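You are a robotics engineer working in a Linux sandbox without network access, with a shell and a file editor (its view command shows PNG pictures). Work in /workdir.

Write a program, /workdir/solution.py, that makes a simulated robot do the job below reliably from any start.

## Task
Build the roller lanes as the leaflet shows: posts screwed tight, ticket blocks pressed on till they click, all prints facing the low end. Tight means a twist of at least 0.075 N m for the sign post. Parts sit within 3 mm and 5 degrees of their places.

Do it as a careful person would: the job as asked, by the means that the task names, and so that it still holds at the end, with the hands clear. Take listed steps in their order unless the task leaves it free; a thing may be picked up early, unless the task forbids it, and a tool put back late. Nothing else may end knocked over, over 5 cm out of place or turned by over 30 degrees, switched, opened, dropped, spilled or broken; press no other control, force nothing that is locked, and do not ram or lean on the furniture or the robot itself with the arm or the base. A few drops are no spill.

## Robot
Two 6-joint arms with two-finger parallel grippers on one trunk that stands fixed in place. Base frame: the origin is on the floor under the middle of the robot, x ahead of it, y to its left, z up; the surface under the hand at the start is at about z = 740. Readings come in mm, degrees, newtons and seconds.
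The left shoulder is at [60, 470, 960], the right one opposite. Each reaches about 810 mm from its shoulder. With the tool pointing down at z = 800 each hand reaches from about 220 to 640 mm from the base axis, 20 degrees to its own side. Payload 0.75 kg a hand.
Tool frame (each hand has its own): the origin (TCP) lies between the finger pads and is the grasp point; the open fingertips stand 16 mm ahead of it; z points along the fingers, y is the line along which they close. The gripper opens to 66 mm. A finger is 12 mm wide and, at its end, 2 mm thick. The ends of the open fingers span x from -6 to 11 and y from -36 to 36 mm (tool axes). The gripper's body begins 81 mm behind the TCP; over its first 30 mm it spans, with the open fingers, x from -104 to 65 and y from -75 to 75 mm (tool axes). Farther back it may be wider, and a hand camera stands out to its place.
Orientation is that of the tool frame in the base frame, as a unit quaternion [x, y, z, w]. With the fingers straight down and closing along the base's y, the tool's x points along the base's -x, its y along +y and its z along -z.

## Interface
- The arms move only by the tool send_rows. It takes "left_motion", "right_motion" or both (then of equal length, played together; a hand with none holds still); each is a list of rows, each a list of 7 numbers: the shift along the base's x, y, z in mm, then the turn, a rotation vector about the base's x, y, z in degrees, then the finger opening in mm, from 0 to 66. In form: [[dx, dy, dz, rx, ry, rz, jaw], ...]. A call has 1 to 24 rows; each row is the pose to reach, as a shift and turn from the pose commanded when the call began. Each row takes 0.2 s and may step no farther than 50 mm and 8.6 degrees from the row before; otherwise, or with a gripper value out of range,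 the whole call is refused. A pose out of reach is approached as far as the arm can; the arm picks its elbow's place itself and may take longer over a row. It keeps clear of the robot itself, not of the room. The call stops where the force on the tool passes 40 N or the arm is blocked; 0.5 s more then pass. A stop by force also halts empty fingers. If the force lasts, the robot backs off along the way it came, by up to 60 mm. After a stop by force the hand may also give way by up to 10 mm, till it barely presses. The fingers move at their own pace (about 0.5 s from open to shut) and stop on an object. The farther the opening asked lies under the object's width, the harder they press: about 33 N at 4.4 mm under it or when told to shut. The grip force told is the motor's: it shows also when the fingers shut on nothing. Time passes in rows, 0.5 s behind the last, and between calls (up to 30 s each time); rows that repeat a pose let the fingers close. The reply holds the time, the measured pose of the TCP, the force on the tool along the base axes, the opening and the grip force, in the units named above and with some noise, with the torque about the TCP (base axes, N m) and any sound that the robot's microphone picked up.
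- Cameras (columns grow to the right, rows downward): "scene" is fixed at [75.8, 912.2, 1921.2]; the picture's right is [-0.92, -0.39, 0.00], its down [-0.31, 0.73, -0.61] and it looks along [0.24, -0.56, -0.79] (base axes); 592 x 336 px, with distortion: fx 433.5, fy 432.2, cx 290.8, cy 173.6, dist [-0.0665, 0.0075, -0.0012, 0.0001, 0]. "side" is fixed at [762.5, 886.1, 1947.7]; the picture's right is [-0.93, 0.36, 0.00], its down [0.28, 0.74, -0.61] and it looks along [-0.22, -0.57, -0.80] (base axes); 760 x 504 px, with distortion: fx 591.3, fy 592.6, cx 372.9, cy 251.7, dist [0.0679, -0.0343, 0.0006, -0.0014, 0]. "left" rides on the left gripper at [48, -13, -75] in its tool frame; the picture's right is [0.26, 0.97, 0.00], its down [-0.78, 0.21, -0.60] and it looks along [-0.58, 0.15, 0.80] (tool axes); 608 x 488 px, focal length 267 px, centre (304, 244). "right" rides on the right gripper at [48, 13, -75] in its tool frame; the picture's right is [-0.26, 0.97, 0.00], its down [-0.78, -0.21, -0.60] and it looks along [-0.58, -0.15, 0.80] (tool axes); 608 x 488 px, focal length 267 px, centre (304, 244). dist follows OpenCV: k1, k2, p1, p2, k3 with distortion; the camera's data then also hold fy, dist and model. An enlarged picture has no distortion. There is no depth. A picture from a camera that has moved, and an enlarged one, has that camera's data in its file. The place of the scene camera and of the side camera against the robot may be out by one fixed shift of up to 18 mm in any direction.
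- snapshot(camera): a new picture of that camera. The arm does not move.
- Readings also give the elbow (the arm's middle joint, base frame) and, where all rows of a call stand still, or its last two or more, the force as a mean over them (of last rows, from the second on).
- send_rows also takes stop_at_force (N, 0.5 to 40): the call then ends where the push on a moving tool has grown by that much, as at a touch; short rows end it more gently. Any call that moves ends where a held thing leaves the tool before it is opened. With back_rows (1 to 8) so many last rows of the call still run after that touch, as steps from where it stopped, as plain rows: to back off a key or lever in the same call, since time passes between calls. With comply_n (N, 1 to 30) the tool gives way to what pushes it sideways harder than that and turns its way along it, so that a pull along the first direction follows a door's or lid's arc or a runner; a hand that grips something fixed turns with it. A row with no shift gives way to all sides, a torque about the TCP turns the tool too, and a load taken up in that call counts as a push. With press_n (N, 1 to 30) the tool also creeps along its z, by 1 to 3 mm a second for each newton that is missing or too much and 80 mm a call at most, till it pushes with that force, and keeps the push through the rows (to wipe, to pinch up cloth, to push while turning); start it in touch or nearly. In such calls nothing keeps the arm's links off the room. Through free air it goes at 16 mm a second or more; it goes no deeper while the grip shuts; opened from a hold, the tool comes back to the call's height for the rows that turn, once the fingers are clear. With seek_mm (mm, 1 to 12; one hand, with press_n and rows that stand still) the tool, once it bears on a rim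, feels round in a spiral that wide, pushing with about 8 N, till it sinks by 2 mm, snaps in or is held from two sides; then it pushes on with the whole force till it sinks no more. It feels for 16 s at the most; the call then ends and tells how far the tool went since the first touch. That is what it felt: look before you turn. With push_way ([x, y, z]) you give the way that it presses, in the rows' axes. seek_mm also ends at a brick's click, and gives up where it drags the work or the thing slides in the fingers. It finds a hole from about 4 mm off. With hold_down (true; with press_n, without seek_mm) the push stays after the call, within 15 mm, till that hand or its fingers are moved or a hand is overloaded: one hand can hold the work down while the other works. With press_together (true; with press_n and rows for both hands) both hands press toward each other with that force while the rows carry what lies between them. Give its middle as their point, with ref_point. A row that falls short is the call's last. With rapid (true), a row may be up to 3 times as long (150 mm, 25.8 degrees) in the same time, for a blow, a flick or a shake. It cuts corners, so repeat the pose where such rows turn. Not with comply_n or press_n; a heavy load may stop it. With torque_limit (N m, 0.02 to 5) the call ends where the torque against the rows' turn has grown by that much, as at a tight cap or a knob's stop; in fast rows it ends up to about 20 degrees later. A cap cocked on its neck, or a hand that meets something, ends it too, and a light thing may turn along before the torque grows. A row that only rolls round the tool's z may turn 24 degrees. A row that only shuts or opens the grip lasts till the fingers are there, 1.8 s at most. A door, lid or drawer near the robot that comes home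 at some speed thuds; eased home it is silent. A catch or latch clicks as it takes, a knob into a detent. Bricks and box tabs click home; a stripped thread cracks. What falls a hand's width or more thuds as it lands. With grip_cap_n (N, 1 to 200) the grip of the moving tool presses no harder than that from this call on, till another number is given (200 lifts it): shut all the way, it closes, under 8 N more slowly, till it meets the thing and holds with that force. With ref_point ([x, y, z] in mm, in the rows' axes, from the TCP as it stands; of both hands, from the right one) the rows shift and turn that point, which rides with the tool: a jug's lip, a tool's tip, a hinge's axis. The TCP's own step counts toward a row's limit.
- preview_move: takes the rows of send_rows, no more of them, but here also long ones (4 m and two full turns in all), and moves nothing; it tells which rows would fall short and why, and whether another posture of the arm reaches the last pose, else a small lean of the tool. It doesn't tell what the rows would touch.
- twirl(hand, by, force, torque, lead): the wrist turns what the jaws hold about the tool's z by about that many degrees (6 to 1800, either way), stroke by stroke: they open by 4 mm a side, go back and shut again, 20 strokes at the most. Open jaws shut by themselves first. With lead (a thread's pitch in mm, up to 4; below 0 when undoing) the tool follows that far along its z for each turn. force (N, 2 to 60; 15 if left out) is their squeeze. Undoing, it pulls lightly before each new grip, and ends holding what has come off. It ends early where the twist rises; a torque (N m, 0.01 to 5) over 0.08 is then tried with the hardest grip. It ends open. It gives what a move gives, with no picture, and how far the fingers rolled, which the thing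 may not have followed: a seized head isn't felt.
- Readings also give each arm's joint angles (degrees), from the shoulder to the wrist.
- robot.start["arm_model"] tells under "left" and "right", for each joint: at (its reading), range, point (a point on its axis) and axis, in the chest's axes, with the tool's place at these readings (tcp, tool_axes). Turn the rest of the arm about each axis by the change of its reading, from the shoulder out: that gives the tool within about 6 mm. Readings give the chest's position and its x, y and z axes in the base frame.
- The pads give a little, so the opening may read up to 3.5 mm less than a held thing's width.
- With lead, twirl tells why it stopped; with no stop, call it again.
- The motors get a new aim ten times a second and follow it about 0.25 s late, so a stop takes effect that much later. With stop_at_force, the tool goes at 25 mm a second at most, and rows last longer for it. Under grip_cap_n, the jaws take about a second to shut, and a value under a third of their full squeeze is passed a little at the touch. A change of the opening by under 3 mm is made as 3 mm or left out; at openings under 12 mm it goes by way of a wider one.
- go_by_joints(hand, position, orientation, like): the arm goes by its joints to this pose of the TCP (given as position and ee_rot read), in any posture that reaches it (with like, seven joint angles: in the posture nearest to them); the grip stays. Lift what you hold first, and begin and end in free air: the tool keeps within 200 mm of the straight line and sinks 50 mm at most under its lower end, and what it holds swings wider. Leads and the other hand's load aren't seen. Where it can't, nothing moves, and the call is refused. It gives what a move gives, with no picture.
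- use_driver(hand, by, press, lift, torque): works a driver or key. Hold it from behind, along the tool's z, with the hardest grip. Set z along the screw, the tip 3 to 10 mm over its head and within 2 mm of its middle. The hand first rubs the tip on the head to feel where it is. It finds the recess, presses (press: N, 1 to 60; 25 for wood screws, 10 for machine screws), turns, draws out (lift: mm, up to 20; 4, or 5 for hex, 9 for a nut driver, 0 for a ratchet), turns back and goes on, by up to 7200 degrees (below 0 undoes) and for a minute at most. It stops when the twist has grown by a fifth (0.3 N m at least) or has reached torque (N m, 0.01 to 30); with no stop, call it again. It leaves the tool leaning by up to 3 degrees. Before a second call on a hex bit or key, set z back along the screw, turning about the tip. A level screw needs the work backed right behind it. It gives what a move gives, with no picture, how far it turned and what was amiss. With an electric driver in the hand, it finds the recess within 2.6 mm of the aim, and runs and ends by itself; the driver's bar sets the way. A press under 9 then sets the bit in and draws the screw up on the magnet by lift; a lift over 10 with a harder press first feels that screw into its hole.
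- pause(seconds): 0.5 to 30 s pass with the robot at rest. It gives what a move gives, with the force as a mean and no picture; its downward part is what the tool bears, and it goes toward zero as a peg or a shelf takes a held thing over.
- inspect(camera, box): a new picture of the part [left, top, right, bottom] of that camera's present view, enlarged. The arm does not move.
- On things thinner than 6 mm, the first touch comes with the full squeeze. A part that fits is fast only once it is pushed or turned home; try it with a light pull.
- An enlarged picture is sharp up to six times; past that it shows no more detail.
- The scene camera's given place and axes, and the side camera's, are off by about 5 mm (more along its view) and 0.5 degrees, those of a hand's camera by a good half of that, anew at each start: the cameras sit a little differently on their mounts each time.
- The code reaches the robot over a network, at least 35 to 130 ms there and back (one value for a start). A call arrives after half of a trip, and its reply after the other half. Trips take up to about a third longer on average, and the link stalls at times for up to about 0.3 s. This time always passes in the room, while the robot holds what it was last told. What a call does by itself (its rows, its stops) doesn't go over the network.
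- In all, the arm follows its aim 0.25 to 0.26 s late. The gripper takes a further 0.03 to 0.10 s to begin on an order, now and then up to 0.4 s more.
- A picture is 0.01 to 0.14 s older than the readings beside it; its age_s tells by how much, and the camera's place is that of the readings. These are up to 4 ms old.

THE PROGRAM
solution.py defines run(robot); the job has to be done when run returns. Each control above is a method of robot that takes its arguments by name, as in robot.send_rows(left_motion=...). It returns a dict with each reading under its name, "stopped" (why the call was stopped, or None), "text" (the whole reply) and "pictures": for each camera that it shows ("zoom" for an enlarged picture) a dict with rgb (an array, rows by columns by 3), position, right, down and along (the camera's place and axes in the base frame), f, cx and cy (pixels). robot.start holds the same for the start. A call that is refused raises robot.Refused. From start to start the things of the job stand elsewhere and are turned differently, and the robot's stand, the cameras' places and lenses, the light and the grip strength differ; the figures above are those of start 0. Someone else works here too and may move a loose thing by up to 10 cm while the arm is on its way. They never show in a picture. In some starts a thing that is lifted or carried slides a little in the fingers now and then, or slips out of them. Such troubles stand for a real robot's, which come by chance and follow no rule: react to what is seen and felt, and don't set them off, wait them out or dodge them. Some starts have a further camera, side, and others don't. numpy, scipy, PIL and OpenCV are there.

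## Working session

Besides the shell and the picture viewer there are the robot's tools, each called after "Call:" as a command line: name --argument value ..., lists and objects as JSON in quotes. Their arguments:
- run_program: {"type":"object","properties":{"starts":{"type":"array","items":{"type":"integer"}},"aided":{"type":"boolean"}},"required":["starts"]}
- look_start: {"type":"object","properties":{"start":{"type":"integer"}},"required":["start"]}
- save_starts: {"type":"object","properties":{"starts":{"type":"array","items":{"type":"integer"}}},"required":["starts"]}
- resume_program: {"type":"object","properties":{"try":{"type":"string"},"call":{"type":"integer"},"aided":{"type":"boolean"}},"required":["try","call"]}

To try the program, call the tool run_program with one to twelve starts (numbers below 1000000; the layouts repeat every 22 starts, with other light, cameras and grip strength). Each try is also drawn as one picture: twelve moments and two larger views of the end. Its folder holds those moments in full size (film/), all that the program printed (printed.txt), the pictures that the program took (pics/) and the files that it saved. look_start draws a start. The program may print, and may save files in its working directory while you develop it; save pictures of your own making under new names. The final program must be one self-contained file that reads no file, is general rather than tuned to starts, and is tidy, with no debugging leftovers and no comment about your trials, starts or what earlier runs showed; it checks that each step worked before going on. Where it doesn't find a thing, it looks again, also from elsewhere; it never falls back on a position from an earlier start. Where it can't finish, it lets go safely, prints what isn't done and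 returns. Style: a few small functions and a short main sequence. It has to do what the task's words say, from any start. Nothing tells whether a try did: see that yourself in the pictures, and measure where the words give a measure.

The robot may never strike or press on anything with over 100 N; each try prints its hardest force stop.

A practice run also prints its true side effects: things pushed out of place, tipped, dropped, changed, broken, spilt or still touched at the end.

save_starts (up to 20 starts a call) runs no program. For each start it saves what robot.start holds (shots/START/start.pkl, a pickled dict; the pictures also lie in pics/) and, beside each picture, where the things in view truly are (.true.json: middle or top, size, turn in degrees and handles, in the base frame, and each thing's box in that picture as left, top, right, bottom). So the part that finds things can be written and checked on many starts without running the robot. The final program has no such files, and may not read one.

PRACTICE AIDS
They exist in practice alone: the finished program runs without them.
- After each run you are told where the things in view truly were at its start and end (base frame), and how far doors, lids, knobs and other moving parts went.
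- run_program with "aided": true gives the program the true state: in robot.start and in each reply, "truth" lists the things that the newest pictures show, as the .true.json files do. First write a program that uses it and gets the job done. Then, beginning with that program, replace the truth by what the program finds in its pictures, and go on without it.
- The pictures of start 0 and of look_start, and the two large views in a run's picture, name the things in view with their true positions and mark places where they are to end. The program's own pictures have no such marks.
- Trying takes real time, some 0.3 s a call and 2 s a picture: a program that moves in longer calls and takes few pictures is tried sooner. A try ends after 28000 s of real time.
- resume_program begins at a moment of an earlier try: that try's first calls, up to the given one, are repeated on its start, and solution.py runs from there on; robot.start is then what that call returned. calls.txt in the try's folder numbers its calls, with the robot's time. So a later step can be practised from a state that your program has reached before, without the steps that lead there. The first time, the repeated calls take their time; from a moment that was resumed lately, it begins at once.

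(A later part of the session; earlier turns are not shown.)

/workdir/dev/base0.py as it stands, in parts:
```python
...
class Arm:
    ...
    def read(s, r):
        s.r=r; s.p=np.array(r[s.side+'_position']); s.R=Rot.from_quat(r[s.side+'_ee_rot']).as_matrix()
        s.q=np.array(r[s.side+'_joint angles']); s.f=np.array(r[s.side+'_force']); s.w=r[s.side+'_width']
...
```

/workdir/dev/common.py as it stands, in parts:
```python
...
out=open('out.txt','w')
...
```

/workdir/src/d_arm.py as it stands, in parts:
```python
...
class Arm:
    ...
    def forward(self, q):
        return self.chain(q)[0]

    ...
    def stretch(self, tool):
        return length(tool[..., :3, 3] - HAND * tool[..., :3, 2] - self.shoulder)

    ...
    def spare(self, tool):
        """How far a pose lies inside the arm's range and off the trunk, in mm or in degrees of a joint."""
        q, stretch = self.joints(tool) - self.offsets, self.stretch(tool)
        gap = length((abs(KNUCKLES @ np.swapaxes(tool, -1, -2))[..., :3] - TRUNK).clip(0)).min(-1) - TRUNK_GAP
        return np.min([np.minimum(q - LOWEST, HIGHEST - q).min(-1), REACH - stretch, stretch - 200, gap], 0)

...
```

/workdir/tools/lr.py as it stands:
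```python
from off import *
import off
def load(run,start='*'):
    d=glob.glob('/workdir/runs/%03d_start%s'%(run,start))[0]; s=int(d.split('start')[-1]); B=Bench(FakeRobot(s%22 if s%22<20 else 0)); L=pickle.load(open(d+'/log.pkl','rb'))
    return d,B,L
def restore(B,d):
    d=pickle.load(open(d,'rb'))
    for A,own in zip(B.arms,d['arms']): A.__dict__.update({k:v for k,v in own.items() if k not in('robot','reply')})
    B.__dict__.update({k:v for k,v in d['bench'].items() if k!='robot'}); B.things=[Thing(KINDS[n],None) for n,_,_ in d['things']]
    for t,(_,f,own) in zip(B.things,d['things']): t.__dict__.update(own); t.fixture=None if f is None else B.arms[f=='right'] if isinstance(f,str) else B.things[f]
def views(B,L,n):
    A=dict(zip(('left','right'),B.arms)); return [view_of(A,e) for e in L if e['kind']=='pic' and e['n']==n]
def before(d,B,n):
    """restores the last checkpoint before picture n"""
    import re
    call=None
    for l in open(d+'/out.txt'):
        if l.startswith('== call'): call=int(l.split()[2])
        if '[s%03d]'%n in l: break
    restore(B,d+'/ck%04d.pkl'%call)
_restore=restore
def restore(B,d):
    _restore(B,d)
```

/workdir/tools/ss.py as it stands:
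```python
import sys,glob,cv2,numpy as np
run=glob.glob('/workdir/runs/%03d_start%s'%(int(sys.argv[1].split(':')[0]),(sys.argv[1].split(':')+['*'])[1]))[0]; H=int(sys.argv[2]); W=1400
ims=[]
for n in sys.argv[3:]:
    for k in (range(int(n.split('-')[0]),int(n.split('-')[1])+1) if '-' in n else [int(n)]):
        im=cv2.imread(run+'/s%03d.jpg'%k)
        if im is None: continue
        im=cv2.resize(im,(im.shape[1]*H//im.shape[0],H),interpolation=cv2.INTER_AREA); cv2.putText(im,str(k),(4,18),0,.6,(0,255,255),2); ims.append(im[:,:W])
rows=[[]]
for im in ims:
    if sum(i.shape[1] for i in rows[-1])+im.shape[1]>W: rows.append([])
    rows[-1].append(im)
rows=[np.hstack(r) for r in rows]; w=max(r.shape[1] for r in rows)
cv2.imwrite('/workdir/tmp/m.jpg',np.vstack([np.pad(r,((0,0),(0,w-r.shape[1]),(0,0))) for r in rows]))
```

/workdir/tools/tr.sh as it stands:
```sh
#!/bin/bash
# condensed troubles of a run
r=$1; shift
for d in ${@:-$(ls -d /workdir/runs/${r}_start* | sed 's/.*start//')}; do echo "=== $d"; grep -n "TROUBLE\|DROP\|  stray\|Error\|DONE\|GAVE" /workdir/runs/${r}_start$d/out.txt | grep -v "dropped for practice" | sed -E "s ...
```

Call:
run_program --starts '[93,73,69,71,72,74,75,76]' --aided true

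```text
start 93: the program ran to its end; ended at 2073 s after 1147 calls; force stops 3, the hardest at 47 N; side effects: lanes ticket is still touched; picture: runs/040_start93/film.png
truly, at the start (base frame, mm): lane deck middle [503.0, 1.0, 756.0], turned 89.0 degrees; side rail middle [578.0, -180.0, 778.0], turned -106.0 degrees; side rail middle [564.0, -228.0, 778.0], turned -106.0 degrees; side rail middle [550.0, -276.0, 778.0], turned -106.0 degrees; roller middle [316.0, 353.0, 751.0], turned -113.0 degrees; roller middle [372.0, 495.0, 751.0], turned 23.0 degrees; roller middle [561.0, 459.0, 751.0], turned -51.0 degrees; roller middle [539.0, 335.0, 757.0], turned -90.0 degrees; roller middle [382.0, 211.0, 757.0], turned -90.0 degrees; roller middle [318.0, -95.0, 751.0], turned 111.0 degrees; roller middle [486.0, 211.0, 757.0], turned -90.0 degrees; roller middle [538.0, 211.0, 757.0], turned -90.0 degrees; front stop middle [444.0, -334.0, 774.0], turned -106.0 degrees; front stop middle [492.0, -348.0, 774.0], turned -106.0 degrees; header sign middle [538.0, -495.0, 765.0], turned -173.0 degrees; sign post middle [571.0, -345.0, 815.0], turned -106.0 degrees
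truly, at the end (base frame, mm): lane deck middle [412.0, 11.0, 756.0], turned 88.0 degrees; side rail middle [415.0, 107.0, 784.0], turned 88.0 degrees; side rail middle [407.0, -85.0, 784.0], turned 88.0 degrees; side rail middle [411.0, 11.0, 783.0], turned 88.0 degrees; roller middle [374.0, -37.0, 790.0], turned 87.0 degrees; roller middle [378.0, 59.0, 790.0], turned 88.0 degrees; roller middle [422.0, -38.0, 785.0], turned -92.0 degrees; roller middle [473.0, 56.0, 780.0], turned -92.0 degrees; roller middle [425.0, 57.0, 785.0], turned 88.0 degrees; roller middle [469.0, -39.0, 780.0], turned 88.0 degrees; roller middle [329.0, 60.0, 795.0], turned -92.0 degrees; roller middle [326.0, -36.0, 795.0], turned -92.0 degrees; front stop middle [444.0, -334.0, 774.0], turned -106.0 degrees; front stop middle [492.0, -348.0, 774.0], turned -106.0 degrees; header sign middle [541.0, -495.0, 765.0], turned -172.0 degrees; sign post middle [284.0, -33.0, 821.0], turned -84.0 degrees
Not done: fasten yellow block, set orange block, set stop, set stop, set header
GAVE UP

start 73: the program ran to its end; ended at 2300 s after 1256 calls; force stops 0; side effects: none; picture: runs/040_start73/film.png
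truly, at the start (base frame, mm): lane deck middle [421.0, -57.0, 756.0], turned -89.0 degrees; side rail middle [380.0, -264.0, 778.0], turned -97.0 degrees; side rail middle [374.0, -314.0, 778.0], turned -97.0 degrees; side rail middle [368.0, -364.0, 778.0], turned -97.0 degrees; roller middle [482.0, 399.0, 754.0], turned -118.0 degrees; roller middle [555.0, 123.0, 754.0], turned 141.0 degrees; roller middle [299.0, 96.0, 751.0], turned 5.0 degrees; roller middle [459.0, 271.0, 757.0], turned 89.0 degrees; roller middle [354.0, 180.0, 757.0], turned -90.0 degrees; roller middle [574.0, 428.0, 751.0], turned -99.0 degrees; roller middle [280.0, 187.0, 751.0], turned -95.0 degrees; roller middle [655.0, -91.0, 751.0], turned -43.0 degrees; front stop middle [274.0, -438.0, 774.0], turned -97.0 degrees; front stop middle [323.0, -444.0, 774.0], turned -97.0 degrees; header sign middle [602.0, -309.0, 765.0], turned 126.0 degrees; sign post middle [401.0, -428.0, 815.0], turned -97.0 degrees
truly, at the end (base frame, mm): lane deck middle [421.0, -58.0, 756.0], turned -89.0 degrees; side rail middle [419.0, 39.0, 784.0], turned -89.0 degrees; side rail middle [421.0, -57.0, 784.0], turned -89.0 degrees; side rail middle [423.0, -154.0, 784.0], turned -89.0 degrees; roller middle [457.0, -104.0, 790.0], turned 91.0 degrees; roller middle [362.0, -106.0, 780.0], turned 91.0 degrees; roller middle [407.0, -9.0, 785.0], turned 91.0 degrees; roller middle [456.0, -7.0, 790.0], turned 91.0 degrees; roller middle [360.0, -10.0, 780.0], turned 91.0 degrees; roller middle [504.0, -6.0, 795.0], turned 91.0 degrees; roller middle [410.0, -106.0, 785.0], turned 91.0 degrees; roller middle [506.0, -106.0, 795.0], turned -89.0 degrees; front stop middle [326.0, -9.0, 797.0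], turned 91.0 degrees; front stop middle [328.0, -104.0, 795.0], turned -89.0 degrees; header sign middle [545.0, -54.0, 886.0], turned -89.0 degrees; sign post middle [546.0, -7.0, 821.0], turned 32.0 degrees
DONE 1

start 69: the program ran to its end; ended at 2140 s after 1196 calls; force stops 0; side effects: none; picture: runs/040_start69/film.png
truly, at the start (base frame, mm): lane deck middle [527.0, 7.0, 756.0], turned -95.0 degrees; side rail middle [429.0, -197.0, 778.0], turned -88.0 degrees; side rail middle [431.0, -247.0, 778.0], turned -88.0 degrees; side rail middle [432.0, -297.0, 778.0], turned -88.0 degrees; roller middle [344.0, 241.0, 754.0], turned -153.0 degrees; roller middle [444.0, 352.0, 757.0], turned -90.0 degrees; roller middle [404.0, 443.0, 754.0], turned -89.0 degrees; roller middle [575.0, 187.0, 756.0], turned 175.0 degrees; roller middle [458.0, 273.0, 757.0], turned 8.0 degrees; roller middle [668.0, 289.0, 751.0], turned -135.0 degrees; roller middle [306.0, 348.0, 751.0], turned -54.0 degrees; roller middle [527.0, 479.0, 751.0], turned -29.0 degrees; front stop middle [350.0, -385.0, 774.0], turned -88.0 degrees; front stop middle [400.0, -383.0, 774.0], turned -88.0 degrees; header sign middle [662.0, -200.0, 765.0], turned -6.0 degrees; sign post middle [474.0, -356.0, 815.0], turned -88.0 degrees
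truly, at the end (base frame, mm): lane deck middle [440.0, -39.0, 756.0], turned -94.0 degrees; side rail middle [433.0, -135.0, 783.0], turned -94.0 degrees; side rail middle [447.0, 57.0, 783.0], turned -94.0 degrees; side rail middle [440.0, -39.0, 783.0], turned -94.0 degrees; roller middle [527.0, 4.0, 795.0], turned -94.0 degrees; roller middle [431.0, 9.0, 785.0], turned 86.0 degrees; roller middle [479.0, 7.0, 790.0], turned 86.0 degrees; roller middle [384.0, 12.0, 780.0], turned 86.0 degrees; roller middle [520.0, -94.0, 795.0], turned 86.0 degrees; roller middle [377.0, -83.0, 780.0], turned 86.0 degrees; roller middle [424.0, -86.0, 785.0], turned 86.0 degrees; roller middle [472.0, -91.0, 790.0], turned 86.0 degrees; front stop middle [342.0, -79.0, 797.0], turned -94.0 degrees; front stop middle [350.0, 18.0, 797.0], turned 86.0 degrees; header sign middle [564.0, -47.0, 886.0], turned -94.0 degrees; sign post middle [562.0, -95.0, 821.0], turned 29.0 degrees
DONE 0

start 71: the program ran to its end; ended at 2599 s after 1327 calls; force stops 0; side effects: none; picture: runs/040_start71/film.png
truly, at the start (base frame, mm): lane deck middle [503.0, 1.0, 756.0], turned 89.0 degrees; side rail middle [578.0, -180.0, 778.0], turned -106.0 degrees; side rail middle [564.0, -228.0, 778.0], turned -106.0 degrees; side rail middle [550.0, -276.0, 778.0], turned -106.0 degrees; roller middle [316.0, 353.0, 751.0], turned -113.0 degrees; roller middle [372.0, 495.0, 751.0], turned 23.0 degrees; roller middle [561.0, 459.0, 751.0], turned -51.0 degrees; roller middle [539.0, 335.0, 757.0], turned -90.0 degrees; roller middle [382.0, 211.0, 757.0], turned -90.0 degrees; roller middle [318.0, -95.0, 751.0], turned 111.0 degrees; roller middle [486.0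, 211.0, 757.0], turned -90.0 degrees; roller middle [538.0, 211.0, 757.0], turned -90.0 degrees; front stop middle [444.0, -334.0, 774.0], turned -106.0 degrees; front stop middle [492.0, -348.0, 774.0], turned -106.0 degrees; header sign middle [538.0, -495.0, 765.0], turned -173.0 degrees; sign post middle [571.0, -345.0, 815.0], turned -106.0 degrees
truly, at the end (base frame, mm): lane deck middle [418.0, -4.0, 756.0], turned 90.0 degrees; side rail middle [418.0, 92.0, 783.0], turned 90.0 degrees; side rail middle [417.0, -100.0, 783.0], turned 90.0 degrees; side rail middle [417.0, -4.0, 783.0], turned 90.0 degrees; roller middle [382.0, 44.0, 790.0], turned 90.0 degrees; roller middle [429.0, -53.0, 785.0], turned 89.0 degrees; roller middle [430.0, 44.0, 785.0], turned -91.0 degrees; roller middle [381.0, -53.0, 790.0], turned -91.0 degrees; roller middle [478.0, 43.0, 780.0], turned 90.0 degrees; roller middle [477.0, -51.0, 780.0], turned 89.0 degrees; roller middle [334.0, 43.0, 795.0], turned -91.0 degrees; roller middle [333.0, -52.0, 795.0], turned -91.0 degrees; front stop middle [512.0, -51.0, 797.0], turned 90.0 degrees; front stop middle [511.0, 45.0, 797.0], turned -90.0 degrees; header sign middle [294.0, -2.0, 886.0], turned 90.0 degrees; sign post middle [292.0, -51.0, 821.0], turned -152.0 degrees
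DONE 0

start 72: the program ran to its end; ended at 930 s after 512 calls; force stops 1, the hardest at 40 N; side effects: lanes post is still touched; picture: runs/040_start72/film.png
truly, at the start (base frame, mm): lane deck middle [460.0, -11.0, 756.0], turned -85.0 degrees; side rail middle [473.0, -235.0, 778.0], turned -83.0 degrees; side rail middle [479.0, -285.0, 778.0], turned -83.0 degrees; side rail middle [486.0, -335.0, 778.0], turned -83.0 degrees; roller middle [324.0, 462.0, 751.0], turned 58.0 degrees; roller middle [444.0, 352.0, 757.0], turned -90.0 degrees; roller middle [496.0, 352.0, 757.0], turned -90.0 degrees; roller middle [630.0, 189.0, 751.0], turned 101.0 degrees; roller middle [331.0, 202.0, 751.0], turned 34.0 degrees; roller middle [319.0, 315.0, 751.0], turned 132.0 degrees; roller middle [496.0, 228.0, 757.0], turned -90.0 degrees; roller middle [620.0, 288.0, 751.0], turned -143.0 degrees; front stop middle [412.0, -430.0, 774.0], turned -83.0 degrees; front stop middle [462.0, -423.0, 774.0], turned -83.0 degrees; header sign middle [707.0, -177.0, 765.0], turned 123.0 degrees; sign post middle [533.0, -389.0, 815.0], turned -83.0 degrees
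truly, at the end (base frame, mm): lane deck middle [459.0, -21.0, 756.0], turned -85.0 degrees; side rail middle [473.0, -235.0, 778.0], turned -83.0 degrees; side rail middle [479.0, -285.0, 778.0], turned -83.0 degrees; side rail middle [486.0, -335.0, 778.0], turned -83.0 degrees; roller middle [324.0, 462.0, 751.0], turned 58.0 degrees; roller middle [444.0, 352.0, 757.0], turned -90.0 degrees; roller middle [496.0, 352.0, 757.0], turned -90.0 degrees; roller middle [630.0, 189.0, 751.0], turned 101.0 degrees; roller middle [331.0, 202.0, 751.0], turned 34.0 degrees; roller middle [319.0, 315.0, 751.0], turned 132.0 degrees; roller middle [496.0, 228.0, 757.0], turned -90.0 degrees; roller middle [620.0, 288.0, 751.0], turned -143.0 degrees; front stop middle [412.0, -430.0, 774.0], turned -83.0 degrees; front stop middle [461.0, -423.0, 774.0], turned -83.0 degrees; header sign middle [609.0, -581.0, 765.0], turned -148.0 degrees; sign post middle [570.0, 22.0, 970.0], turned -135.0 degrees
Not done: set post, set rail, set rail, set rail, set roller, set roller, set roller, set roller, set roller, set roller, set roller, set roller, set yellow block, set orange block, set stop, set stop, set header
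GAVE UP

start 74: the program ran to its end; ended at 1948 s after 1064 calls; force stops 0; side effects: lanes header is still touched; picture: runs/040_start74/film.png
truly, at the start (base frame, mm): lane deck middle [490.0, -27.0, 756.0], turned -88.0 degrees; side rail middle [449.0, -223.0, 778.0], turned -84.0 degrees; side rail middle [454.0, -273.0, 778.0], turned -84.0 degrees; side rail middle [459.0, -323.0, 778.0], turned -84.0 degrees; roller middle [314.0, 381.0, 751.0], turned -80.0 degrees; roller middle [481.0, 335.0, 757.0], turned -94.0 degrees; roller middle [533.0, 332.0, 757.0], turned -94.0 degrees; roller middle [585.0, 328.0, 757.0], turned -94.0 degrees; roller middle [519.0, 477.0, 751.0], turned 18.0 degrees; roller middle [420.0, 161.0, 757.0], turned -86.0 degrees; roller middle [526.0, 208.0, 757.0], turned -94.0 degrees; roller middle [577.0, 205.0, 757.0], turned -94.0 degrees; front stop middle [382.0, -415.0, 774.0], turned -84.0 degrees; front stop middle [432.0, -411.0, 774.0], turned -84.0 degrees; header sign middle [710.0, -266.0, 765.0], turned -22.0 degrees; sign post middle [504.0, -378.0, 815.0], turned -84.0 degrees
truly, at the end (base frame, mm): lane deck middle [412.0, -64.0, 756.0], turned -88.0 degrees; side rail middle [408.0, 32.0, 784.0], turned -88.0 degrees; side rail middle [412.0, -64.0, 783.0], turned -88.0 degrees; side rail middle [416.0, -160.0, 783.0], turned -87.0 degrees; roller middle [451.0, -110.0, 790.0], turned -88.0 degrees; roller middle [402.0, -113.0, 785.0], turned -87.0 degrees; roller middle [398.0, -16.0, 785.0], turned 92.0 degrees; roller middle [354.0, -115.0, 780.0], turned -88.0 degrees; roller middle [446.0, -13.0, 790.0], turned 92.0 degrees; roller middle [494.0, -11.0, 795.0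], turned -87.0 degrees; roller middle [499.0, -106.0, 795.0], turned -88.0 degrees; roller middle [350.0, -18.0, 780.0], turned -88.0 degrees; front stop middle [317.0, -18.0, 797.0], turned -87.0 degrees; front stop middle [321.0, -115.0, 797.0], turned -88.0 degrees; header sign middle [324.0, 15.0, 1153.0], turned -48.0 degrees; sign post middle [536.0, -10.0, 821.0], turned -118.0 degrees
Not done: set header
GAVE UP

start 75: the program ran to its end; ended at 2412 s after 1314 calls; force stops 0; side effects: none; picture: runs/040_start75/film.png
truly, at the start (base frame, mm): lane deck middle [438.0, 48.0, 756.0], turned -90.0 degrees; side rail middle [444.0, -136.0, 778.0], turned -90.0 degrees; side rail middle [445.0, -186.0, 778.0], turned -90.0 degrees; side rail middle [445.0, -236.0, 778.0], turned -90.0 degrees; roller middle [313.0, 392.0, 751.0], turned -107.0 degrees; roller middle [424.0, 541.0, 754.0], turned 100.0 degrees; roller middle [564.0, 232.0, 751.0], turned 95.0 degrees; roller middle [475.0, 335.0, 757.0], turned 84.0 degrees; roller middle [264.0, 228.0, 751.0], turned -95.0 degrees; roller middle [373.0, 273.0, 757.0], turned 65.0 degrees; roller middle [522.0, 476.0, 757.0], turned 176.0 degrees; roller middle [623.0, 258.0, 751.0], turned -112.0 degrees; front stop middle [361.0, -322.0, 774.0], turned -90.0 degrees; front stop middle [411.0, -321.0, 774.0], turned -90.0 degrees; header sign middle [692.0, -92.0, 765.0], turned 143.0 degrees; sign post middle [486.0, -296.0, 815.0], turned -90.0 degrees
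truly, at the end (base frame, mm): lane deck middle [410.0, 54.0, 756.0], turned -89.0 degrees; side rail middle [407.0, 150.0, 783.0], turned -89.0 degrees; side rail middle [409.0, 54.0, 783.0], turned -89.0 degrees; side rail middle [412.0, -42.0, 783.0], turned -89.0 degrees; roller middle [349.0, 100.0, 780.0], turned -89.0 degrees; roller middle [447.0, 8.0, 790.0], turned -88.0 degrees; roller middle [492.0, 104.0, 795.0], turned -89.0 degrees; roller middle [494.0, 9.0, 795.0], turned 92.0 degrees; roller middle [396.0, 101.0, 785.0], turned -89.0 degrees; roller middle [398.0, 7.0, 785.0], turned -89.0 degrees; roller middle [444.0, 103.0, 790.0], turned 91.0 degrees; roller middle [351.0, 5.0, 780.0], turned -88.0 degrees; front stop middle [314.0, 102.0, 797.0], turned 91.0 degrees; front stop middle [316.0, 3.0, 797.0], turned -88.0 degrees; header sign middle [533.0, 58.0, 886.0], turned -89.0 degrees; sign post middle [534.0, 105.0, 821.0], turned -59.0 degrees
DONE 1

start 76: the program ran to its end; ended at 2552 s after 1363 calls; force stops 0; side effects: none; picture: runs/040_start76/film.png
truly, at the start (base frame, mm): lane deck middle [531.0, 40.0, 756.0], turned -86.0 degrees; side rail middle [440.0, -175.0, 778.0], turned -85.0 degrees; side rail middle [444.0, -224.0, 778.0], turned -85.0 degrees; side rail middle [448.0, -274.0, 778.0], turned -85.0 degrees; roller middle [324.0, 463.0, 751.0], turned 62.0 degrees; roller middle [411.0, 196.0, 751.0], turned -1.0 degrees; roller middle [496.0, 402.0, 757.0], turned -90.0 degrees; roller middle [400.0, 481.0, 755.0], turned -103.0 degrees; roller middle [581.0, 532.0, 751.0], turned -20.0 degrees; roller middle [323.0, 19.0, 751.0], turned -80.0 degrees; roller middle [625.0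, 370.0, 751.0], turned 175.0 degrees; roller middle [548.0, 278.0, 757.0], turned -90.0 degrees; front stop middle [370.0, -366.0, 774.0], turned -85.0 degrees; front stop middle [420.0, -362.0, 774.0], turned -85.0 degrees; header sign middle [655.0, -404.0, 765.0], turned 90.0 degrees; sign post middle [493.0, -331.0, 815.0], turned -85.0 degrees
truly, at the end (base frame, mm): lane deck middle [439.0, 78.0, 756.0], turned -88.0 degrees; side rail middle [436.0, 174.0, 783.0], turned -88.0 degrees; side rail middle [439.0, 78.0, 783.0], turned -88.0 degrees; side rail middle [442.0, -18.0, 783.0], turned -88.0 degrees; roller middle [476.0, 31.0, 790.0], turned 92.0 degrees; roller middle [380.0, 29.0, 780.0], turned 92.0 degrees; roller middle [524.0, 32.0, 795.0], turned 92.0 degrees; roller middle [428.0, 30.0, 785.0], turned -89.0 degrees; roller middle [473.0, 126.0, 790.0], turned 92.0 degrees; roller middle [377.0, 123.0, 780.0], turned 92.0 degrees; roller middle [425.0, 124.0, 785.0], turned 92.0 degrees; roller middle [522.0, 127.0, 795.0], turned 92.0 degrees; front stop middle [343.0, 123.0, 797.0], turned 92.0 degrees; front stop middle [347.0, 26.0, 797.0], turned 92.0 degrees; header sign middle [563.0, 82.0, 886.0], turned -88.0 degrees; sign post middle [564.0, 130.0, 821.0], turned 97.0 degrees
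DONE 1
```

```bash
cd /workdir/tools && ./tr.sh 040 2>&1 | cut -c1-230; cd ../runs; python3 - <<'E'
import glob,re,numpy as np,collections
S=collections.defaultdict(list)
for f in sorted(glob.glob('040_*/out.txt')):
    T=open(f).read()
    for m in re.finditer(r'  held (.*?) (\d\.\d+) (\d+) \[(.*?)\]\n    \[s(\d+)\]\n(?:.*low way.*\n)*  side .*? (\d\.\d+) (\d+) \[(.*?)\]\n.*\n(?:  both .*? (\d\.\d+) (\d+) \[(.*?)\])?',T):
        a,b=np.array(m[4].split(),float),np.array(m[8].split(),float); c=np.array(m[11].split(),float) if m[11] else a
        S[m[1]].append((float(m[6]),*abs(b-a)[[0,2,4]],*abs(c-a)[[0,2,4]]))
        if abs(c-a).max()>2.5 : print(f[:12],m[5],m[1],m[2],a[[0,2,4]],'side',m[6],b[[0,2,4]],'both',m[9],c[[0,2,4]])
for k,v in S.items(): print(k,len(v),np.percentile(v,[10],axis=0)[0,0].round(2),np.percentile(v,[50,90],axis=0).round(2).tolist())
E
```

```text
=== 69
665:DONE troubles 0
=== 71
17:  stray header 0.80 [ 535.25 -497.8   769.1 ] [-01  0.8   0.72]
779:DONE troubles 0
=== 72
75:TROUBLE the fingers are not true on the post [build screw ]
154:TROUBLE the right arm was stopped: stopped in row 4 (right hand): the force on the tool passed its limit at 40 N  [build install insert sight_fixture wider_view go travel swing follow send heed ]
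194:TROUBLE no room to lay the post down [build install ready get_rid_of ]
201:TROUBLE no room to lay the post down [look_over stand_back get_rid_of ]
208:TROUBLE no room to lay the post down [look_over stand_back get_rid_of ]
215:GAVE UP
=== 73
213:TROUBLE something is in the way to the rail [build install pick close_on ]
233:  stray rail 0.84 [ 378.99 -262.92  784.5 ] [ 0.84 -07 -0.13  0.    0.83  0.75]
715:DONE troubles 1
=== 74
658:TROUBLE the right arm was stopped: stopped in row 2 (left hand): the held thing left the tool [build install ready hand_over close_on grip send heed ]
662:TROUBLE no room to lay the header down [look_over stand_back get_rid_of ]
666:TROUBLE no room to lay the header down [look_over stand_back get_rid_of ]
670:TROUBLE no room to lay the header down [look_over stand_back get_rid_of ]
674:GAVE UP
=== 75
697:TROUBLE the stop doesn't go in [build install ]
791:DONE troubles 1
=== 76
471:TROUBLE the fingers missed the roller [build install pick close_on ]
829:DONE troubles 1
=== 93
544:TROUBLE the yellow block isn't fast [build ]
617:TROUBLE the yellow block isn't fast [build ]
685:TROUBLE the yellow block isn't fast [build ]
732:  stray header 0.92 [ 535.63 -500.19  7664] [06 0.92 0.85]
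746:TROUBLE something is in the way to the header [build make_room move_aside pick close_on ]
756:GAVE UP
040_start69/ 125 stop 0.82 [ 3.32 -0.99  0.33] side 0.71 [ 0.57 -0.32 -0.  ] both 0.85 [ 0.43 -0.77  0.31]
040_start71/ 003 header 0.84 [ 0.86  1.58 -0.44] side 0.87 [-1.39  5.35 -0.88] both 0.84 [-2.35  2.81 -0.27]
040_start71/ 120 orange block 0.87 [-3.72  5.53  3.76] side 0.69 [-1.28  4.51  0.12] both 0.86 [-2.89  5.84 -0.11]
040_start71/ 127 stop 0.74 [-0.63 -0.57 -0.69] side 0.75 [ 0.63  4.77 -2.95] both 0.62 [ 1.82  2.12 -0.56]
040_start73/ 048 rail 0.74 [-1.15  0.51 -0.77] side 0.90 [-2.29  0.48  4.06] both 0.38 [-3.47  1.35  3.2 ]
040_start73/ 075 roller 0.62 [ 0.62 -0.15  0.26] side 0.87 [ 2.06  0.2  -0.41] both 0.58 [ 2.75 -2.81  1.89]
040_start74/ 112 orange block 0.84 [-1.41  1.67  6.13] side 0.77 [-6.29  4.83  5.88] both 0.77 [-4.94  3.93  6.79]
040_start75/ 007 yellow block 0.31 [-3.5   5.68  7.84] side 0.63 [ 1.91 -9.38  3.61] both 0.16 [-1.67 -0.99  3.02]
040_start75/ 014 header 0.80 [-0.41  0.68  0.3 ] side 0.69 [1.33 4.53 0.41] both 0.80 [2.45 3.11 0.6 ]
040_start76/ 115 yellow block 0.87 [ 0.84 -0.54  3.25] side 0.87 [-0.06 -0.12 -0.46] both 0.87 [ 2.68 -2.08  0.04]
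040_start93/ 105 yellow block 0.74 [ 2.6  -3.51  7.26] side 0.81 [0.99 0.36 0.31] both 0.98 [ 0.41  1.03 -0.38]
header 11 0.52 [[0.58, 1.64, 2.07, 0.44, 0.0, 0.0, 0.0], [0.87, 2.84, 3.77, 0.69, 2.86, 2.02, 0.17]]
rail 28 0.85 [[0.89, 0.46, 0.48, 0.44, 0.01, 0.01, 0.02], [0.92, 1.4, 1.23, 1.14, 0.43, 0.9, 0.85]]
roller 60 0.77 [[0.85, 0.48, 0.6, 0.29, 0.0, 0.0, 0.01], [0.89, 1.21, 1.93, 0.67, 0.01, 0.02, 0.06]]
yellow block 14 0.63 [[0.78, 1.06, 1.16, 1.99, 0.29, 0.39, 1.16], [0.89, 4.65, 12.82, 6.13, 1.84, 3.64, 4.34]]
stop 26 0.62 [[0.72, 0.62, 1.26, 0.52, 0.1, 0.17, 0.08], [0.78, 1.6, 3.18, 1.12, 1.29, 1.27, 1.0]]
post 10 0.88 [[0.92, 0.98, 0.86, 0.32, 0.03, 0.03, 0.03], [1.0, 1.4, 2.43, 0.55, 0.21, 0.17, 0.15]]
orange block 5 0.71 [[0.77, 1.12, 1.02, 0.25, 0.76, 0.65, 0.73], [0.9, 3.9, 2.4, 3.23, 2.45, 1.77, 3.27]]
```

```bash
cd /workdir/runs/040_start72 && sed -n '38,80p;128,196p' out.txt | grep -v 'locate\|stops so far: 1, the hardest at 40 N$' | cut -c1-170
```

```text
  at grip [-1.06  0.55  0.55]
  shut F [ 3.2 -2.   5.9] M [0.02, 0.25, 0.16] w 13.4 32.6  
  lifted F [-0.3  0.5 -5.7] M [-0.1, -0.18, -0.14] w 13.4 32.6  
insert right 1.0
  held post 0.92 81 [-0.98  0.17  1.41  0.16 -0.2   0.09]
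    [s006]
  fixture deck 2 0.96 353 [ 0.32 -0.25  0.32 -0.25 -0.02  0.09]
    [s007]
  over [0.71 0.62 0.82] [ 0.05  0.12 -0.07]
    stage 8.7 [ 0.22  0.   -2.02] [2.8 0.8 3.3]
    stage 2.8 [0.14 1.24 0.48] [-6.7 -5.1  1.6]
    stage -3.0 [-0.36  0.62 -5.15] [-1.2 -3.7  7.9]
  lowered [-0.77  0.46 -1.6 ] F [ 3.8  4.3 19.7] M [-0.17, 0.18, 0.11] w 13.8 32.6  
  fixture deck 2 0.89 443 [ 0.48 -0.46  0.53 -0.48 -0.04 -0.11]
    [s008]
  seat post 0.89 48 [-0.    0.52  2.23  0.15  0.11 -0.06]
    [s009]
  AUDIT deck [-8.76  2.26  0.    0.    0.   -0.03] []
== call 152 clock 257.2 real 306 post
stroke right 13 40.00000000000001
  fixture deck 2 0.84 255 [-0.38  0.7  -0.47 -0.29 -0.03 -0.35]
    [s010]
  stroke 96 [-0.    0.76  0.29] [-0.2  -1.16 -0.31] F [-11.4 -11.6   4.1] M [0.15, -0.05, 0.14] w 13.8 33.3  
  stroke 192 [-0.55  0.96  1.22] [ 0.35 -1.41  0.56] F [-10.3 -12.    3. ] M [0.14, 0.02, 0.1] w 13.8 33.4  
  stroke 288 [-0.16  0.54 -1.9 ] [-0.65 -2.23 -0.67] F [ -9.4 -10.2   2.8] M [0.11, 0.03, 0.14] w 13.8 33.1  
  stroke 384 [0.41 0.19 1.61] [ 0.22 -1.98 -0.15] F [-9.6 -9.5  1.9] M [0.15, -0.08, 0.14] w 13.8 32.9  
  stroke 480 [ 0.24  1.1  -0.12] [-1.36 -3.54 -0.34] F [-7.1 -8.6  2.5] M [0.0, 0.2, 0.18] w 13.4 32.8  
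  stroke 576 [-0.34 -1.04 -0.85] [-1.15 -3.66 -0.86] F [-8.4 -8.6  2.8] M [0.07, 0.08, 0.17] w 13.8 33.0  
  stroke 672 [ 1.03  1.26 -0.32] [-2.55 -4.65 -0.15] F [-6.3 -7.7  1.4] M [0.04, -0.16, 0.12] w 13.8 33.3  
  stroke 768 [-0.11 -0.22  0.71] [-2.39 -4.15 -1.51] F [-4.7 -8.   1.1] M [0.04, -0.01, 0.2] w 13.8 32.7  
  empty [-1.26 -1.3  -3.69]
  stroke 864 [0.88 0.42 1.72] [-1.46 -3.8   1.79] F [-6.5 -8.1  2.1] M [0.1, 0.08, 0.2] w 13.4 32.6  
  stroke 960 [0.59 0.54 1.13] [-1.62 -2.94  1.75] F [-6.8 -8.1  0.9] M [0.13, -0.22, 0.16] w 13.8 33.0  
  stroke 1056 [-0.12  0.33  2.16] [-2.21 -3.28 -0.26] F [-7.3 -8.2  2.6] M [0.05, -0.08, 0.28] w 13.4 33.1  
  stroke 1152 [ 0.53 -0.59 -0.09] [-5.37 -0.26 -0.76] F [-4.9 -7.9  1.4] M [-0.1, -0.09, 0.16] w 13.4 32.9  
  stroke 1248 [-0.51 -0.01  0.25] [-5.22  1.61 -1.83] F [ -7.2 -11.    3. ] M [0.14, -0.06, 0.17] w 13.4 33.3  
  stroke 1344 [-1.31 -0.29 -1.  ] [-5.11  3.35 -0.71] F [ -5.6 -10.4   1.8] M [0.06, -0.08, 0.1] w 13.4 32.5  
TROUBLE the fingers are not true on the post [('build', 2152), ('screw', 1946)]
    [s011]
    [s012]
  CENSUS 16 []
  stroke 1944 [1.43 1.01 1.04] [-2.52  0.14 -2.54] F [-10.  -10.6   2.3] M [0.17, -0.1, 0.12] w 13.4 32.8  
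  stroke 2016 [ 0.24  0.27 -0.31] [-3.84 -0.27 -1.49] F [ -9.7 -12.2   3.4] M [0.22, -0.05, 0.14] w 13.4 32.5  
  stroke 2088 [-0.28 -0.23 -2.43] [-4.12 -0.26 -2.06] F [ -9.6 -11.7   3.7] M [0.23, -0.03, 0.11] w 13.4 32.8  
  stroke 2160 [-0.4  -0.03  0.89] [-4.08 -0.3  -1.26] F [-3.8 -6.3  1.9] M [0.07, 0.05, 0.09] w 13.4 32.3  
  stroke 2232 [-1.54 -1.2   0.79] [-1.56  0.31 -1.1 ] F [-11.1 -10.5   2.4] M [0.19, -0.15, 0.11] w 13.4 33.1  
  stroke 2304 [ 0.07  0.2  -0.13] [-2.26  0.05 -2.8 ] F [ -9.2 -10.9   3.8] M [0.12, -0.1, 0.11] w 13.4 32.7  
  stroke 2376 [ 1.37 -0.1  -1.93] [-3.77 -0.13 -2.8 ] F [-11.2 -11.    2.8] M [0.23, -0.08, 0.14] w 13.4 32.8  
  stroke 2448 [-0.23  1.74  0.56] [-3.09 -0.17 -1.27] F [ -9.6 -10.    2.7] M [0.18, -0.13, 0.14] w 13.4 33.1  
  stroke 2520 [ 0.66 -1.25  1.26] [-3.16 -0.24 -0.86] F [-10.2 -10.9   3. ] M [0.22, -0.08, 0.12] w 13.4 32.8  
  stroke 2592 [-0.39 -0.36  1.31] [-2.    0.08  1.4 ] F [ -9.8 -12.    0.4] M [0.34, -0.04, 0.13] w 13.4 33.1  
  fixture deck 2 0.93 290 [ 0.4   0.25  0.68 -0.62 -0.05 -0.22]
    [s014]
  seat post 0.93 81 [-0.24  0.33 -0.4  -0.06  0.02 -0.18]
    [s015]
  AUDIT deck [-8.36  1.71  0.    0.    0.    0.15] []
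== call 438 clock 822.5 real 759 post
plan post [ 527.71 -397.19  815.5 ] 3.6 right [0 0] [   1.88   -0.5    76.2  -163.09   21.47   59.36]
  fixture holder 1 0.90 594 [ 0.47 -0.48 -0.54 -0.02  0.35 -0.07]
    [s016]
  at grip [1.11 0.21 0.48]
  shut F [-1.1 -0.9  3. ] M [-0.11, 0.01, 0.08] w 13.4 33.0  
  lifted F [ 0.1  0.9 -5.9] M [-0.07, -0.17, -0.16] w 13.4 33.1  
insert right 2.5
  held post 0.92 189 [-0.81 -0.12  1.32 -0.16  1.05  0.12]
    [s017]
    <453> stops so far: 1, the hardest at 40 N | stopped in row 4 (right hand): the force on the tool passed its limit at 40 N (the readings are from after the stop); the
TROUBLE the right arm was stopped: stopped in row 4 (right hand): the force on the tool passed its limit at 40 N (the readings are from after the stop); the commanded pos
    [s018]
    [s019]
  CENSUS 16 []
  CENSUS 16 []
== call 488 clock 906.0 real 849 stock
insert right 4.7
  challenged 0.94
  held post 0.94 203 [-0.86  0.01 -5.01 -0.08 -7.46  0.04]
    [s020]
  fixture deck 2 0.94 230 [ 0.77  0.32  0.2  -0.38  0.03  0.11]
    [s021]
TROUBLE no room to lay the post down [('build', 2154), ('install', 1868), ('ready', 1840), ('get_rid_of', 1762)]
    [s022]
    [s023]
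```

```bash
cd /workdir/runs/040_start74 && sed -n '632,662p' out.txt | cut -c1-190; cd ../040_start93; echo; sed -n '500,546p' out.txt | cut -c1-170
```

```text
== call 991 clock 1829.3 real 1807 stop
  part header 0.99 247 [-1.32  0.09  1.53  0.58  0.35  0.03]
    [s134]
  marks [ 1.   -0.83]
plan header [ 718.41 -262.23  766.99] 8.8 right [0 0] [-39.49 -12.    35.46 169.14  -0.    61.56]
  part header 0.84 163 [-0.47  0.2  -2.44 -0.24  0.1   0.06]
    [s135]
  at grip [ 0.76 -0.46  0.51]
  shut F [-8.7 -4.7  2.7] M [0.0, -0.29, 0.11] w 3.1 33.0  
  lifted F [13.1  7.2 -7.5] M [0.1, -0.12, 0.19] w 3.1 33.3  
hand over inf 4.453881277349507 [330.   -15.   985.   -93.53 -54.    -0.  ] [-1.59 -5.64 25.   89.75 -7.85 -7.85]
  held header 0.98 126 [ 4.96 -0.31 -5.68 -0.04 -0.72  0.26]
    [s136]
  part header 0.69 117 [-1.14  8.85  9.05  2.92 -0.92 -0.17]
    [s137]
  at grip [-0.64 -0.62 -0.13]
  shut F [-1.1 -0.8  2.9] M [0.15, 0.05, 0.02] w 49.5 33.2  
  has it F [-1.1 -0.8  2.9] M [0.15, 0.05, 0.02] w 49.5 33.2  
hand over inf 1.9102011763103959 [330.    15.   985.    96.06 -80.6   11.33] [  39.17  -12.     36.21   -0.   -150.     -0.  ]
  challenged 0.91
  held header 0.91 195 [16.34 -0.07  4.26  5.5  -0.06 -0.76]
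    [s138]
  part header 0.59 113 [12.03 -0.8  -3.93 -0.48  0.63  0.22]
    [s139]
  at grip [ 0.33 -0.7  -0.99]
    <1031> stopped in row 2 (left hand): the held thing left the tool; the commanded pose is now the measured one
TROUBLE the right arm was stopped: stopped in row 2 (left hand): the held thing left the tool; the commanded pose is now the measured one [('build', 2154), ('install', 1868), ('ready', 1838)
    [s140]
    [s141]
  CENSUS 16 ['header sign 314,7,987 (deck -73,-102,226) yaw -46 tilt 52 off 24']
TROUBLE no room to lay the header down [('look_over', 2125), ('stand_back', 2117), ('get_rid_of', 1762)]

  at grip [0.27 0.2  0.45]
  shut F [-7.   7.1 -0.1] M [-0.05, 0.0, 0.07] w 16.8 33.0  
  has it F [-7.   7.1 -0.1] M [-0.05, 0.0, 0.07] w 16.8 33.0  
hand over inf 3.536261177593735 [330.    15.   985.    83.04 -69.68  13.68] [ 11.83   0.    29.68 173.87  -0.    46.59]
  held yellow block 1.00 26 [ 0.55 -0.   -0.69 -0.12  0.87  0.13]
    [s112]
  part yellow block 0.78 80 [-0.44 -1.44  0.92 -0.15  0.2   0.  ]
    [s113]
  at grip [ 1.03 -0.04  1.2 ]
  at grip again [ 1.04 -0.12  2.37]
  shut F [2.8 2.3 2.1] M [-0.15, 0.13, 0.1] w 16.8 33.0  
  has it F [2.8 2.3 2.1] M [-0.15, 0.13, 0.1] w 16.8 33.0  
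insert right 2.9
  held yellow block 0.98 56 [-0.15  0.28  0.42  0.02 -1.45 -0.  ]
    [s114]
  fixture deck 1 0.79 478 [-0.19 -0.16  2.41  0.03  0.27  0.07]
    [s115]
  over [-0.75 -0.69 -2.69] [0.05 0.15 0.07]
    stage 9.0 [ 0.41 -0.08 -0.02] [3.9 3.5 1.9]
    stage 3.0 [ 0.57 -0.51 -2.81] [-7.2 -5.4  4.9]
    stage -3.0 [-0.69 -2.1  -8.65] [-11.5  -9.6   9.1]
  lowered [-1.01 -4.24 -2.45] F [15.8 12.1  9.4] M [-0.18, 0.17, 0.16] w 16.8 32.9  
  fixture deck 1 0.79 715 [-0.21  0.44  1.9   0.2   0.2  -0.07]
    [s116]
  seat yellow block 0.67 86 [ 0.11 -1.63  2.03 -1.19 -0.06  0.95]
    [s117]
  AUDIT deck [3.52 5.49 0.   0.   0.   0.53] []
== call 923 clock 1702.3 real 1500 yellow block
  fixture deck 1 0.57 273 [ 0.3   0.01  1.4   0.08  0.18 -0.14]
    [s118]
  over [ 0.15 -0.49  0.29] [ 0.15 -0.15 -0.18]
    stage 2.0 [-1.44 -1.8  -4.08] [ 0.8 -0.2  5.6]
  lowered [-1.44 -1.8  -6.08] F [ 0.8 -0.2  5.6] M [-0.15, 0.2, -0.05] w 0.0 25.5  
  press 9 [-3.74 -1.95 -5.48] F [-6.2 -6.4 16.9] M [0.14, -0.29, 0.02] w 0.0 25.8  
  press 12 [-6.2  -1.24 -5.03] F [-1.1 -2.2 20.2] M [-0.04, 0.03, -0.08] w 0.0 25.5  
  press 15 [-9.09 -0.26 -3.95] F [-1.6 -3.6 22.5] M [0.19, -0.16, 0.01] w 0.0 26.5  
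  press 18 [-12.46   1.09  -3.1 ] F [ 1.  -1.4 25.6] M [0.04, -0.01, -0.03] w 0.0 26.7  
  press 21 [-14.21   1.07  -2.53] F [-0.4 -2.2 30. ] M [0.34, 0.18, 0.04] w 0.0 27.6  
  press 24 [-16.12   1.59  -1.8 ] F [-1.5 -3.1 33.5] M [0.41, 0.29, -0.04] w 0.0 27.7  
  press 27 [-17.95   2.21  -0.89] F [-3.5 -5.3 35.7] M [0.68, 0.13, -0.03] w 0.0 27.6  
    <940> stops so far: 1, the hardest at 40 N | stopped in row 3 (right hand): the force on the tool passed its limit at 40 N (the readings are from after the stop); the
    <941> stops so far: 1, the hardest at 40 N
    <942> stops so far: 1, the hardest at 40 N
    <943> stops so far: 1, the hardest at 40 N
TROUBLE the yellow block isn't fast [('build', 2156)]
    [s119]
    [s120]
```

```bash
cd /workdir/tools && python3 ss.py 040:72 330 10 12 17 19 20 && sed -n '1,36p' ../runs/040_start72/out.txt | grep -v locate | cut -c1-200; cat > t92.py <<'E'
from lr import *
run,s=sys.argv[1].split(':'); a,b=map(int,sys.argv[2:4]); d,B,L=load(int(run),s); restore(B,sorted(glob.glob(d+'/ck*.pkl'))[0])
for A in B.arms: print(A.side,A.offsets.round(1),A.mount_error.round(1))
for e in L:
    if e['kind']=='take' and a<=e['call']<=b:
        A=B.arms[e['side']=='right']; T=A.forward(e['read']+A.offsets); print(e['call'],e['side'][0],'read',e['read'].round(1),'aim-read',(e['aim']-e['read']).round(1),T[:3,3].round(),'sp %.0f st %.0f'%(A.spare(T),A.stretch(T)),e['r'][e['side']+'_force'])
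E
python3 t92.py 040:72 449 455
```

```text
  flip 3797 4134 [0.87 0.87 0.86 0.87 0.8  0.81 0.55 0.75 0.77 0.75 0.57 0.88 0.83 0.83 0.76 0.87 0.88 0.8  0.88 0.87]
  calibrated [2.09 2.83 3.47 2.25 1.39 1.59 2.87 1.99 2.71 2.22 1.11 0.82 1.53 1.41 1.36 1.4  1.   1.55]
  flip 4289 3871 [0.98 0.97 0.96 0.92 0.86 0.87 0.98 0.82 0.85 0.89 0.95 0.96 0.97 0.93 0.85 0.96 0.93 0.99 0.93 0.92]
  calibrated [2.04 2.74 3.2  2.16 1.5  1.62 1.87 3.05 2.27 2.65 2.44 2.29 1.13 1.02 1.52 1.44 1.42 1.41 1.26 1.62]
  CENSUS 16 []
== call 74 clock 125.9 real 193 stock
spot 2.7384098964250088 0.7384098964250088 [459.03 -18.73 761.     0.     0.   -84.98] [459.03 -18.73 761.     0.     0.   -84.98]
plan header [ 703.66 -186.57  764.27] 7.4 right [-15 -44] [ 52.5 -12.   49.    0.  180.    0. ]
  part header 0.85 170 [-0.07 -3.3  -3.17 -2.36 -0.21  0.3 ]
    [s001]
  at grip [-0.61 -0.25 -0.25]
  shut F [-7.  -3.6  5.6] M [0.18, 0.03, -0.02] w 3.2 33.1  
  lifted F [13.5  8.9 -7.9] M [0.21, -0.15, 0.1] w 3.2 33.1  
  held header 0.79 107 [-0.39  0.36  3.81  0.43  2.34  0.45]
    [s002]
    <86> right hand out of reach, approached as far as the arm can: row 14 (row 14: the arm is stretched; short by 31.0 mm and 6.0 degrees)
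  side header 0.58 108 [ 3.55  0.04  3.65 -0.11  1.47  0.03]
    [s003]
insert right 0.2
  held header 0.96 132 [ 0.78  0.55 -1.09  0.56 -0.76  0.02]
    [s004]
  over [-0.27 -0.78  1.31] [ 0.1   0.04 -0.08]
    stage 2.5 [-0.68 -0.6   0.18] [ 2.8 -0.7  1.7]
    stage -3.0 [-1.26 -0.64 -2.04] [-0.9 -0.3  3.2]
  lowered [-1.26 -0.64  0.96] F [-0.9 -0.3  3.2] M [0.08, 0.29, -0.03] w 3.1 33.3  
  CENSUS 16 []
== call 112 clock 200.2 real 258 deck
plan post [ 533.81 -451.98  815.5 ] 1.7 right [0 0] [   4.99   -1.34   73.95  -19.6  -148.89   -5.25]
  fixture holder 1 0.91 578 [-0.15 -1.04  0.23 -0.22  0.39  0.16]
left [ 0.6  0.3 -0.8  0.9 -0.7  0.3] [-0.5  3.8 -5.1  0.2 -0.2 -0.1]
right [ 0.1  0.2  0.3 -3.   1.3  5.1] [-0.2 -2.7 -5.3 -0.4 -0.1 -0. ]
449 r read [46.  59.3 35.2 -8.1 44.8 11.7] aim-read [-0.2  0.1 -1.5  0.7  0.3 -0.9] [574.  26. 884.] sp 11 st 592 [-13.8, -13.9, -0.5]
450 r read [45.9 61.1 33.  -7.9 45.1 11.4] aim-read [-0.2  0.3 -2.   0.7  0.6 -0.9] [577.  27. 876.] sp 8 st 595 [-13.5, -13.0, -0.1]
453 r read [ 46.2  52.1  55.1 -10.6  36.9  15. ] aim-read [  0.1 -25.6  27.   -2.7  -8.4   3.3] [545.  -4. 843.] sp 19 st 561 [-10.3, -10.7, -0.1]
```

View /workdir/tmp/m.jpg

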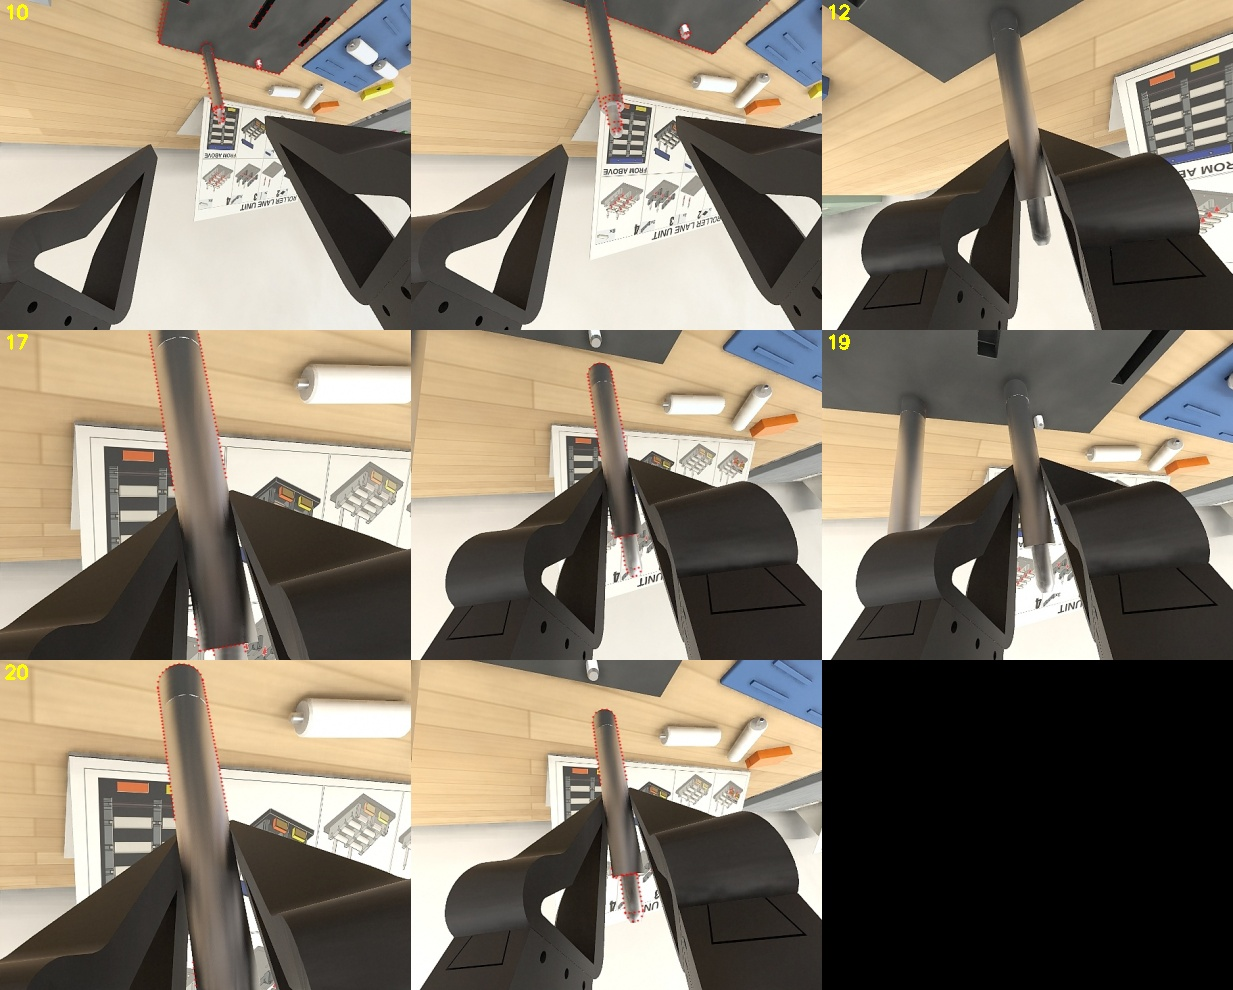

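```bash
cd /workdir/tools && python3 ss.py 040:74 330 136-141 && cp ../tmp/m.jpg ../tmp/m1.jpg && python3 ss.py 040:93 330 114 116 117 118 120; sed -n '546,580p' ../runs/040_start93/out.txt | grep -v 'locate\|^    <' | cut -c1-150
```

```text
    [s120]
  CENSUS 16 []
  CENSUS 16 []
== call 981 clock 1790.5 real 1634 stock
spot 2.160177953472178 0.16017795347217811 [419.32  12.23 761.     0.     0.    89.06] [419.32  12.23 761.     0.     0.    89.06]
  CENSUS 16 []
== call 983 clock 1791.9 real 1636 deck
```

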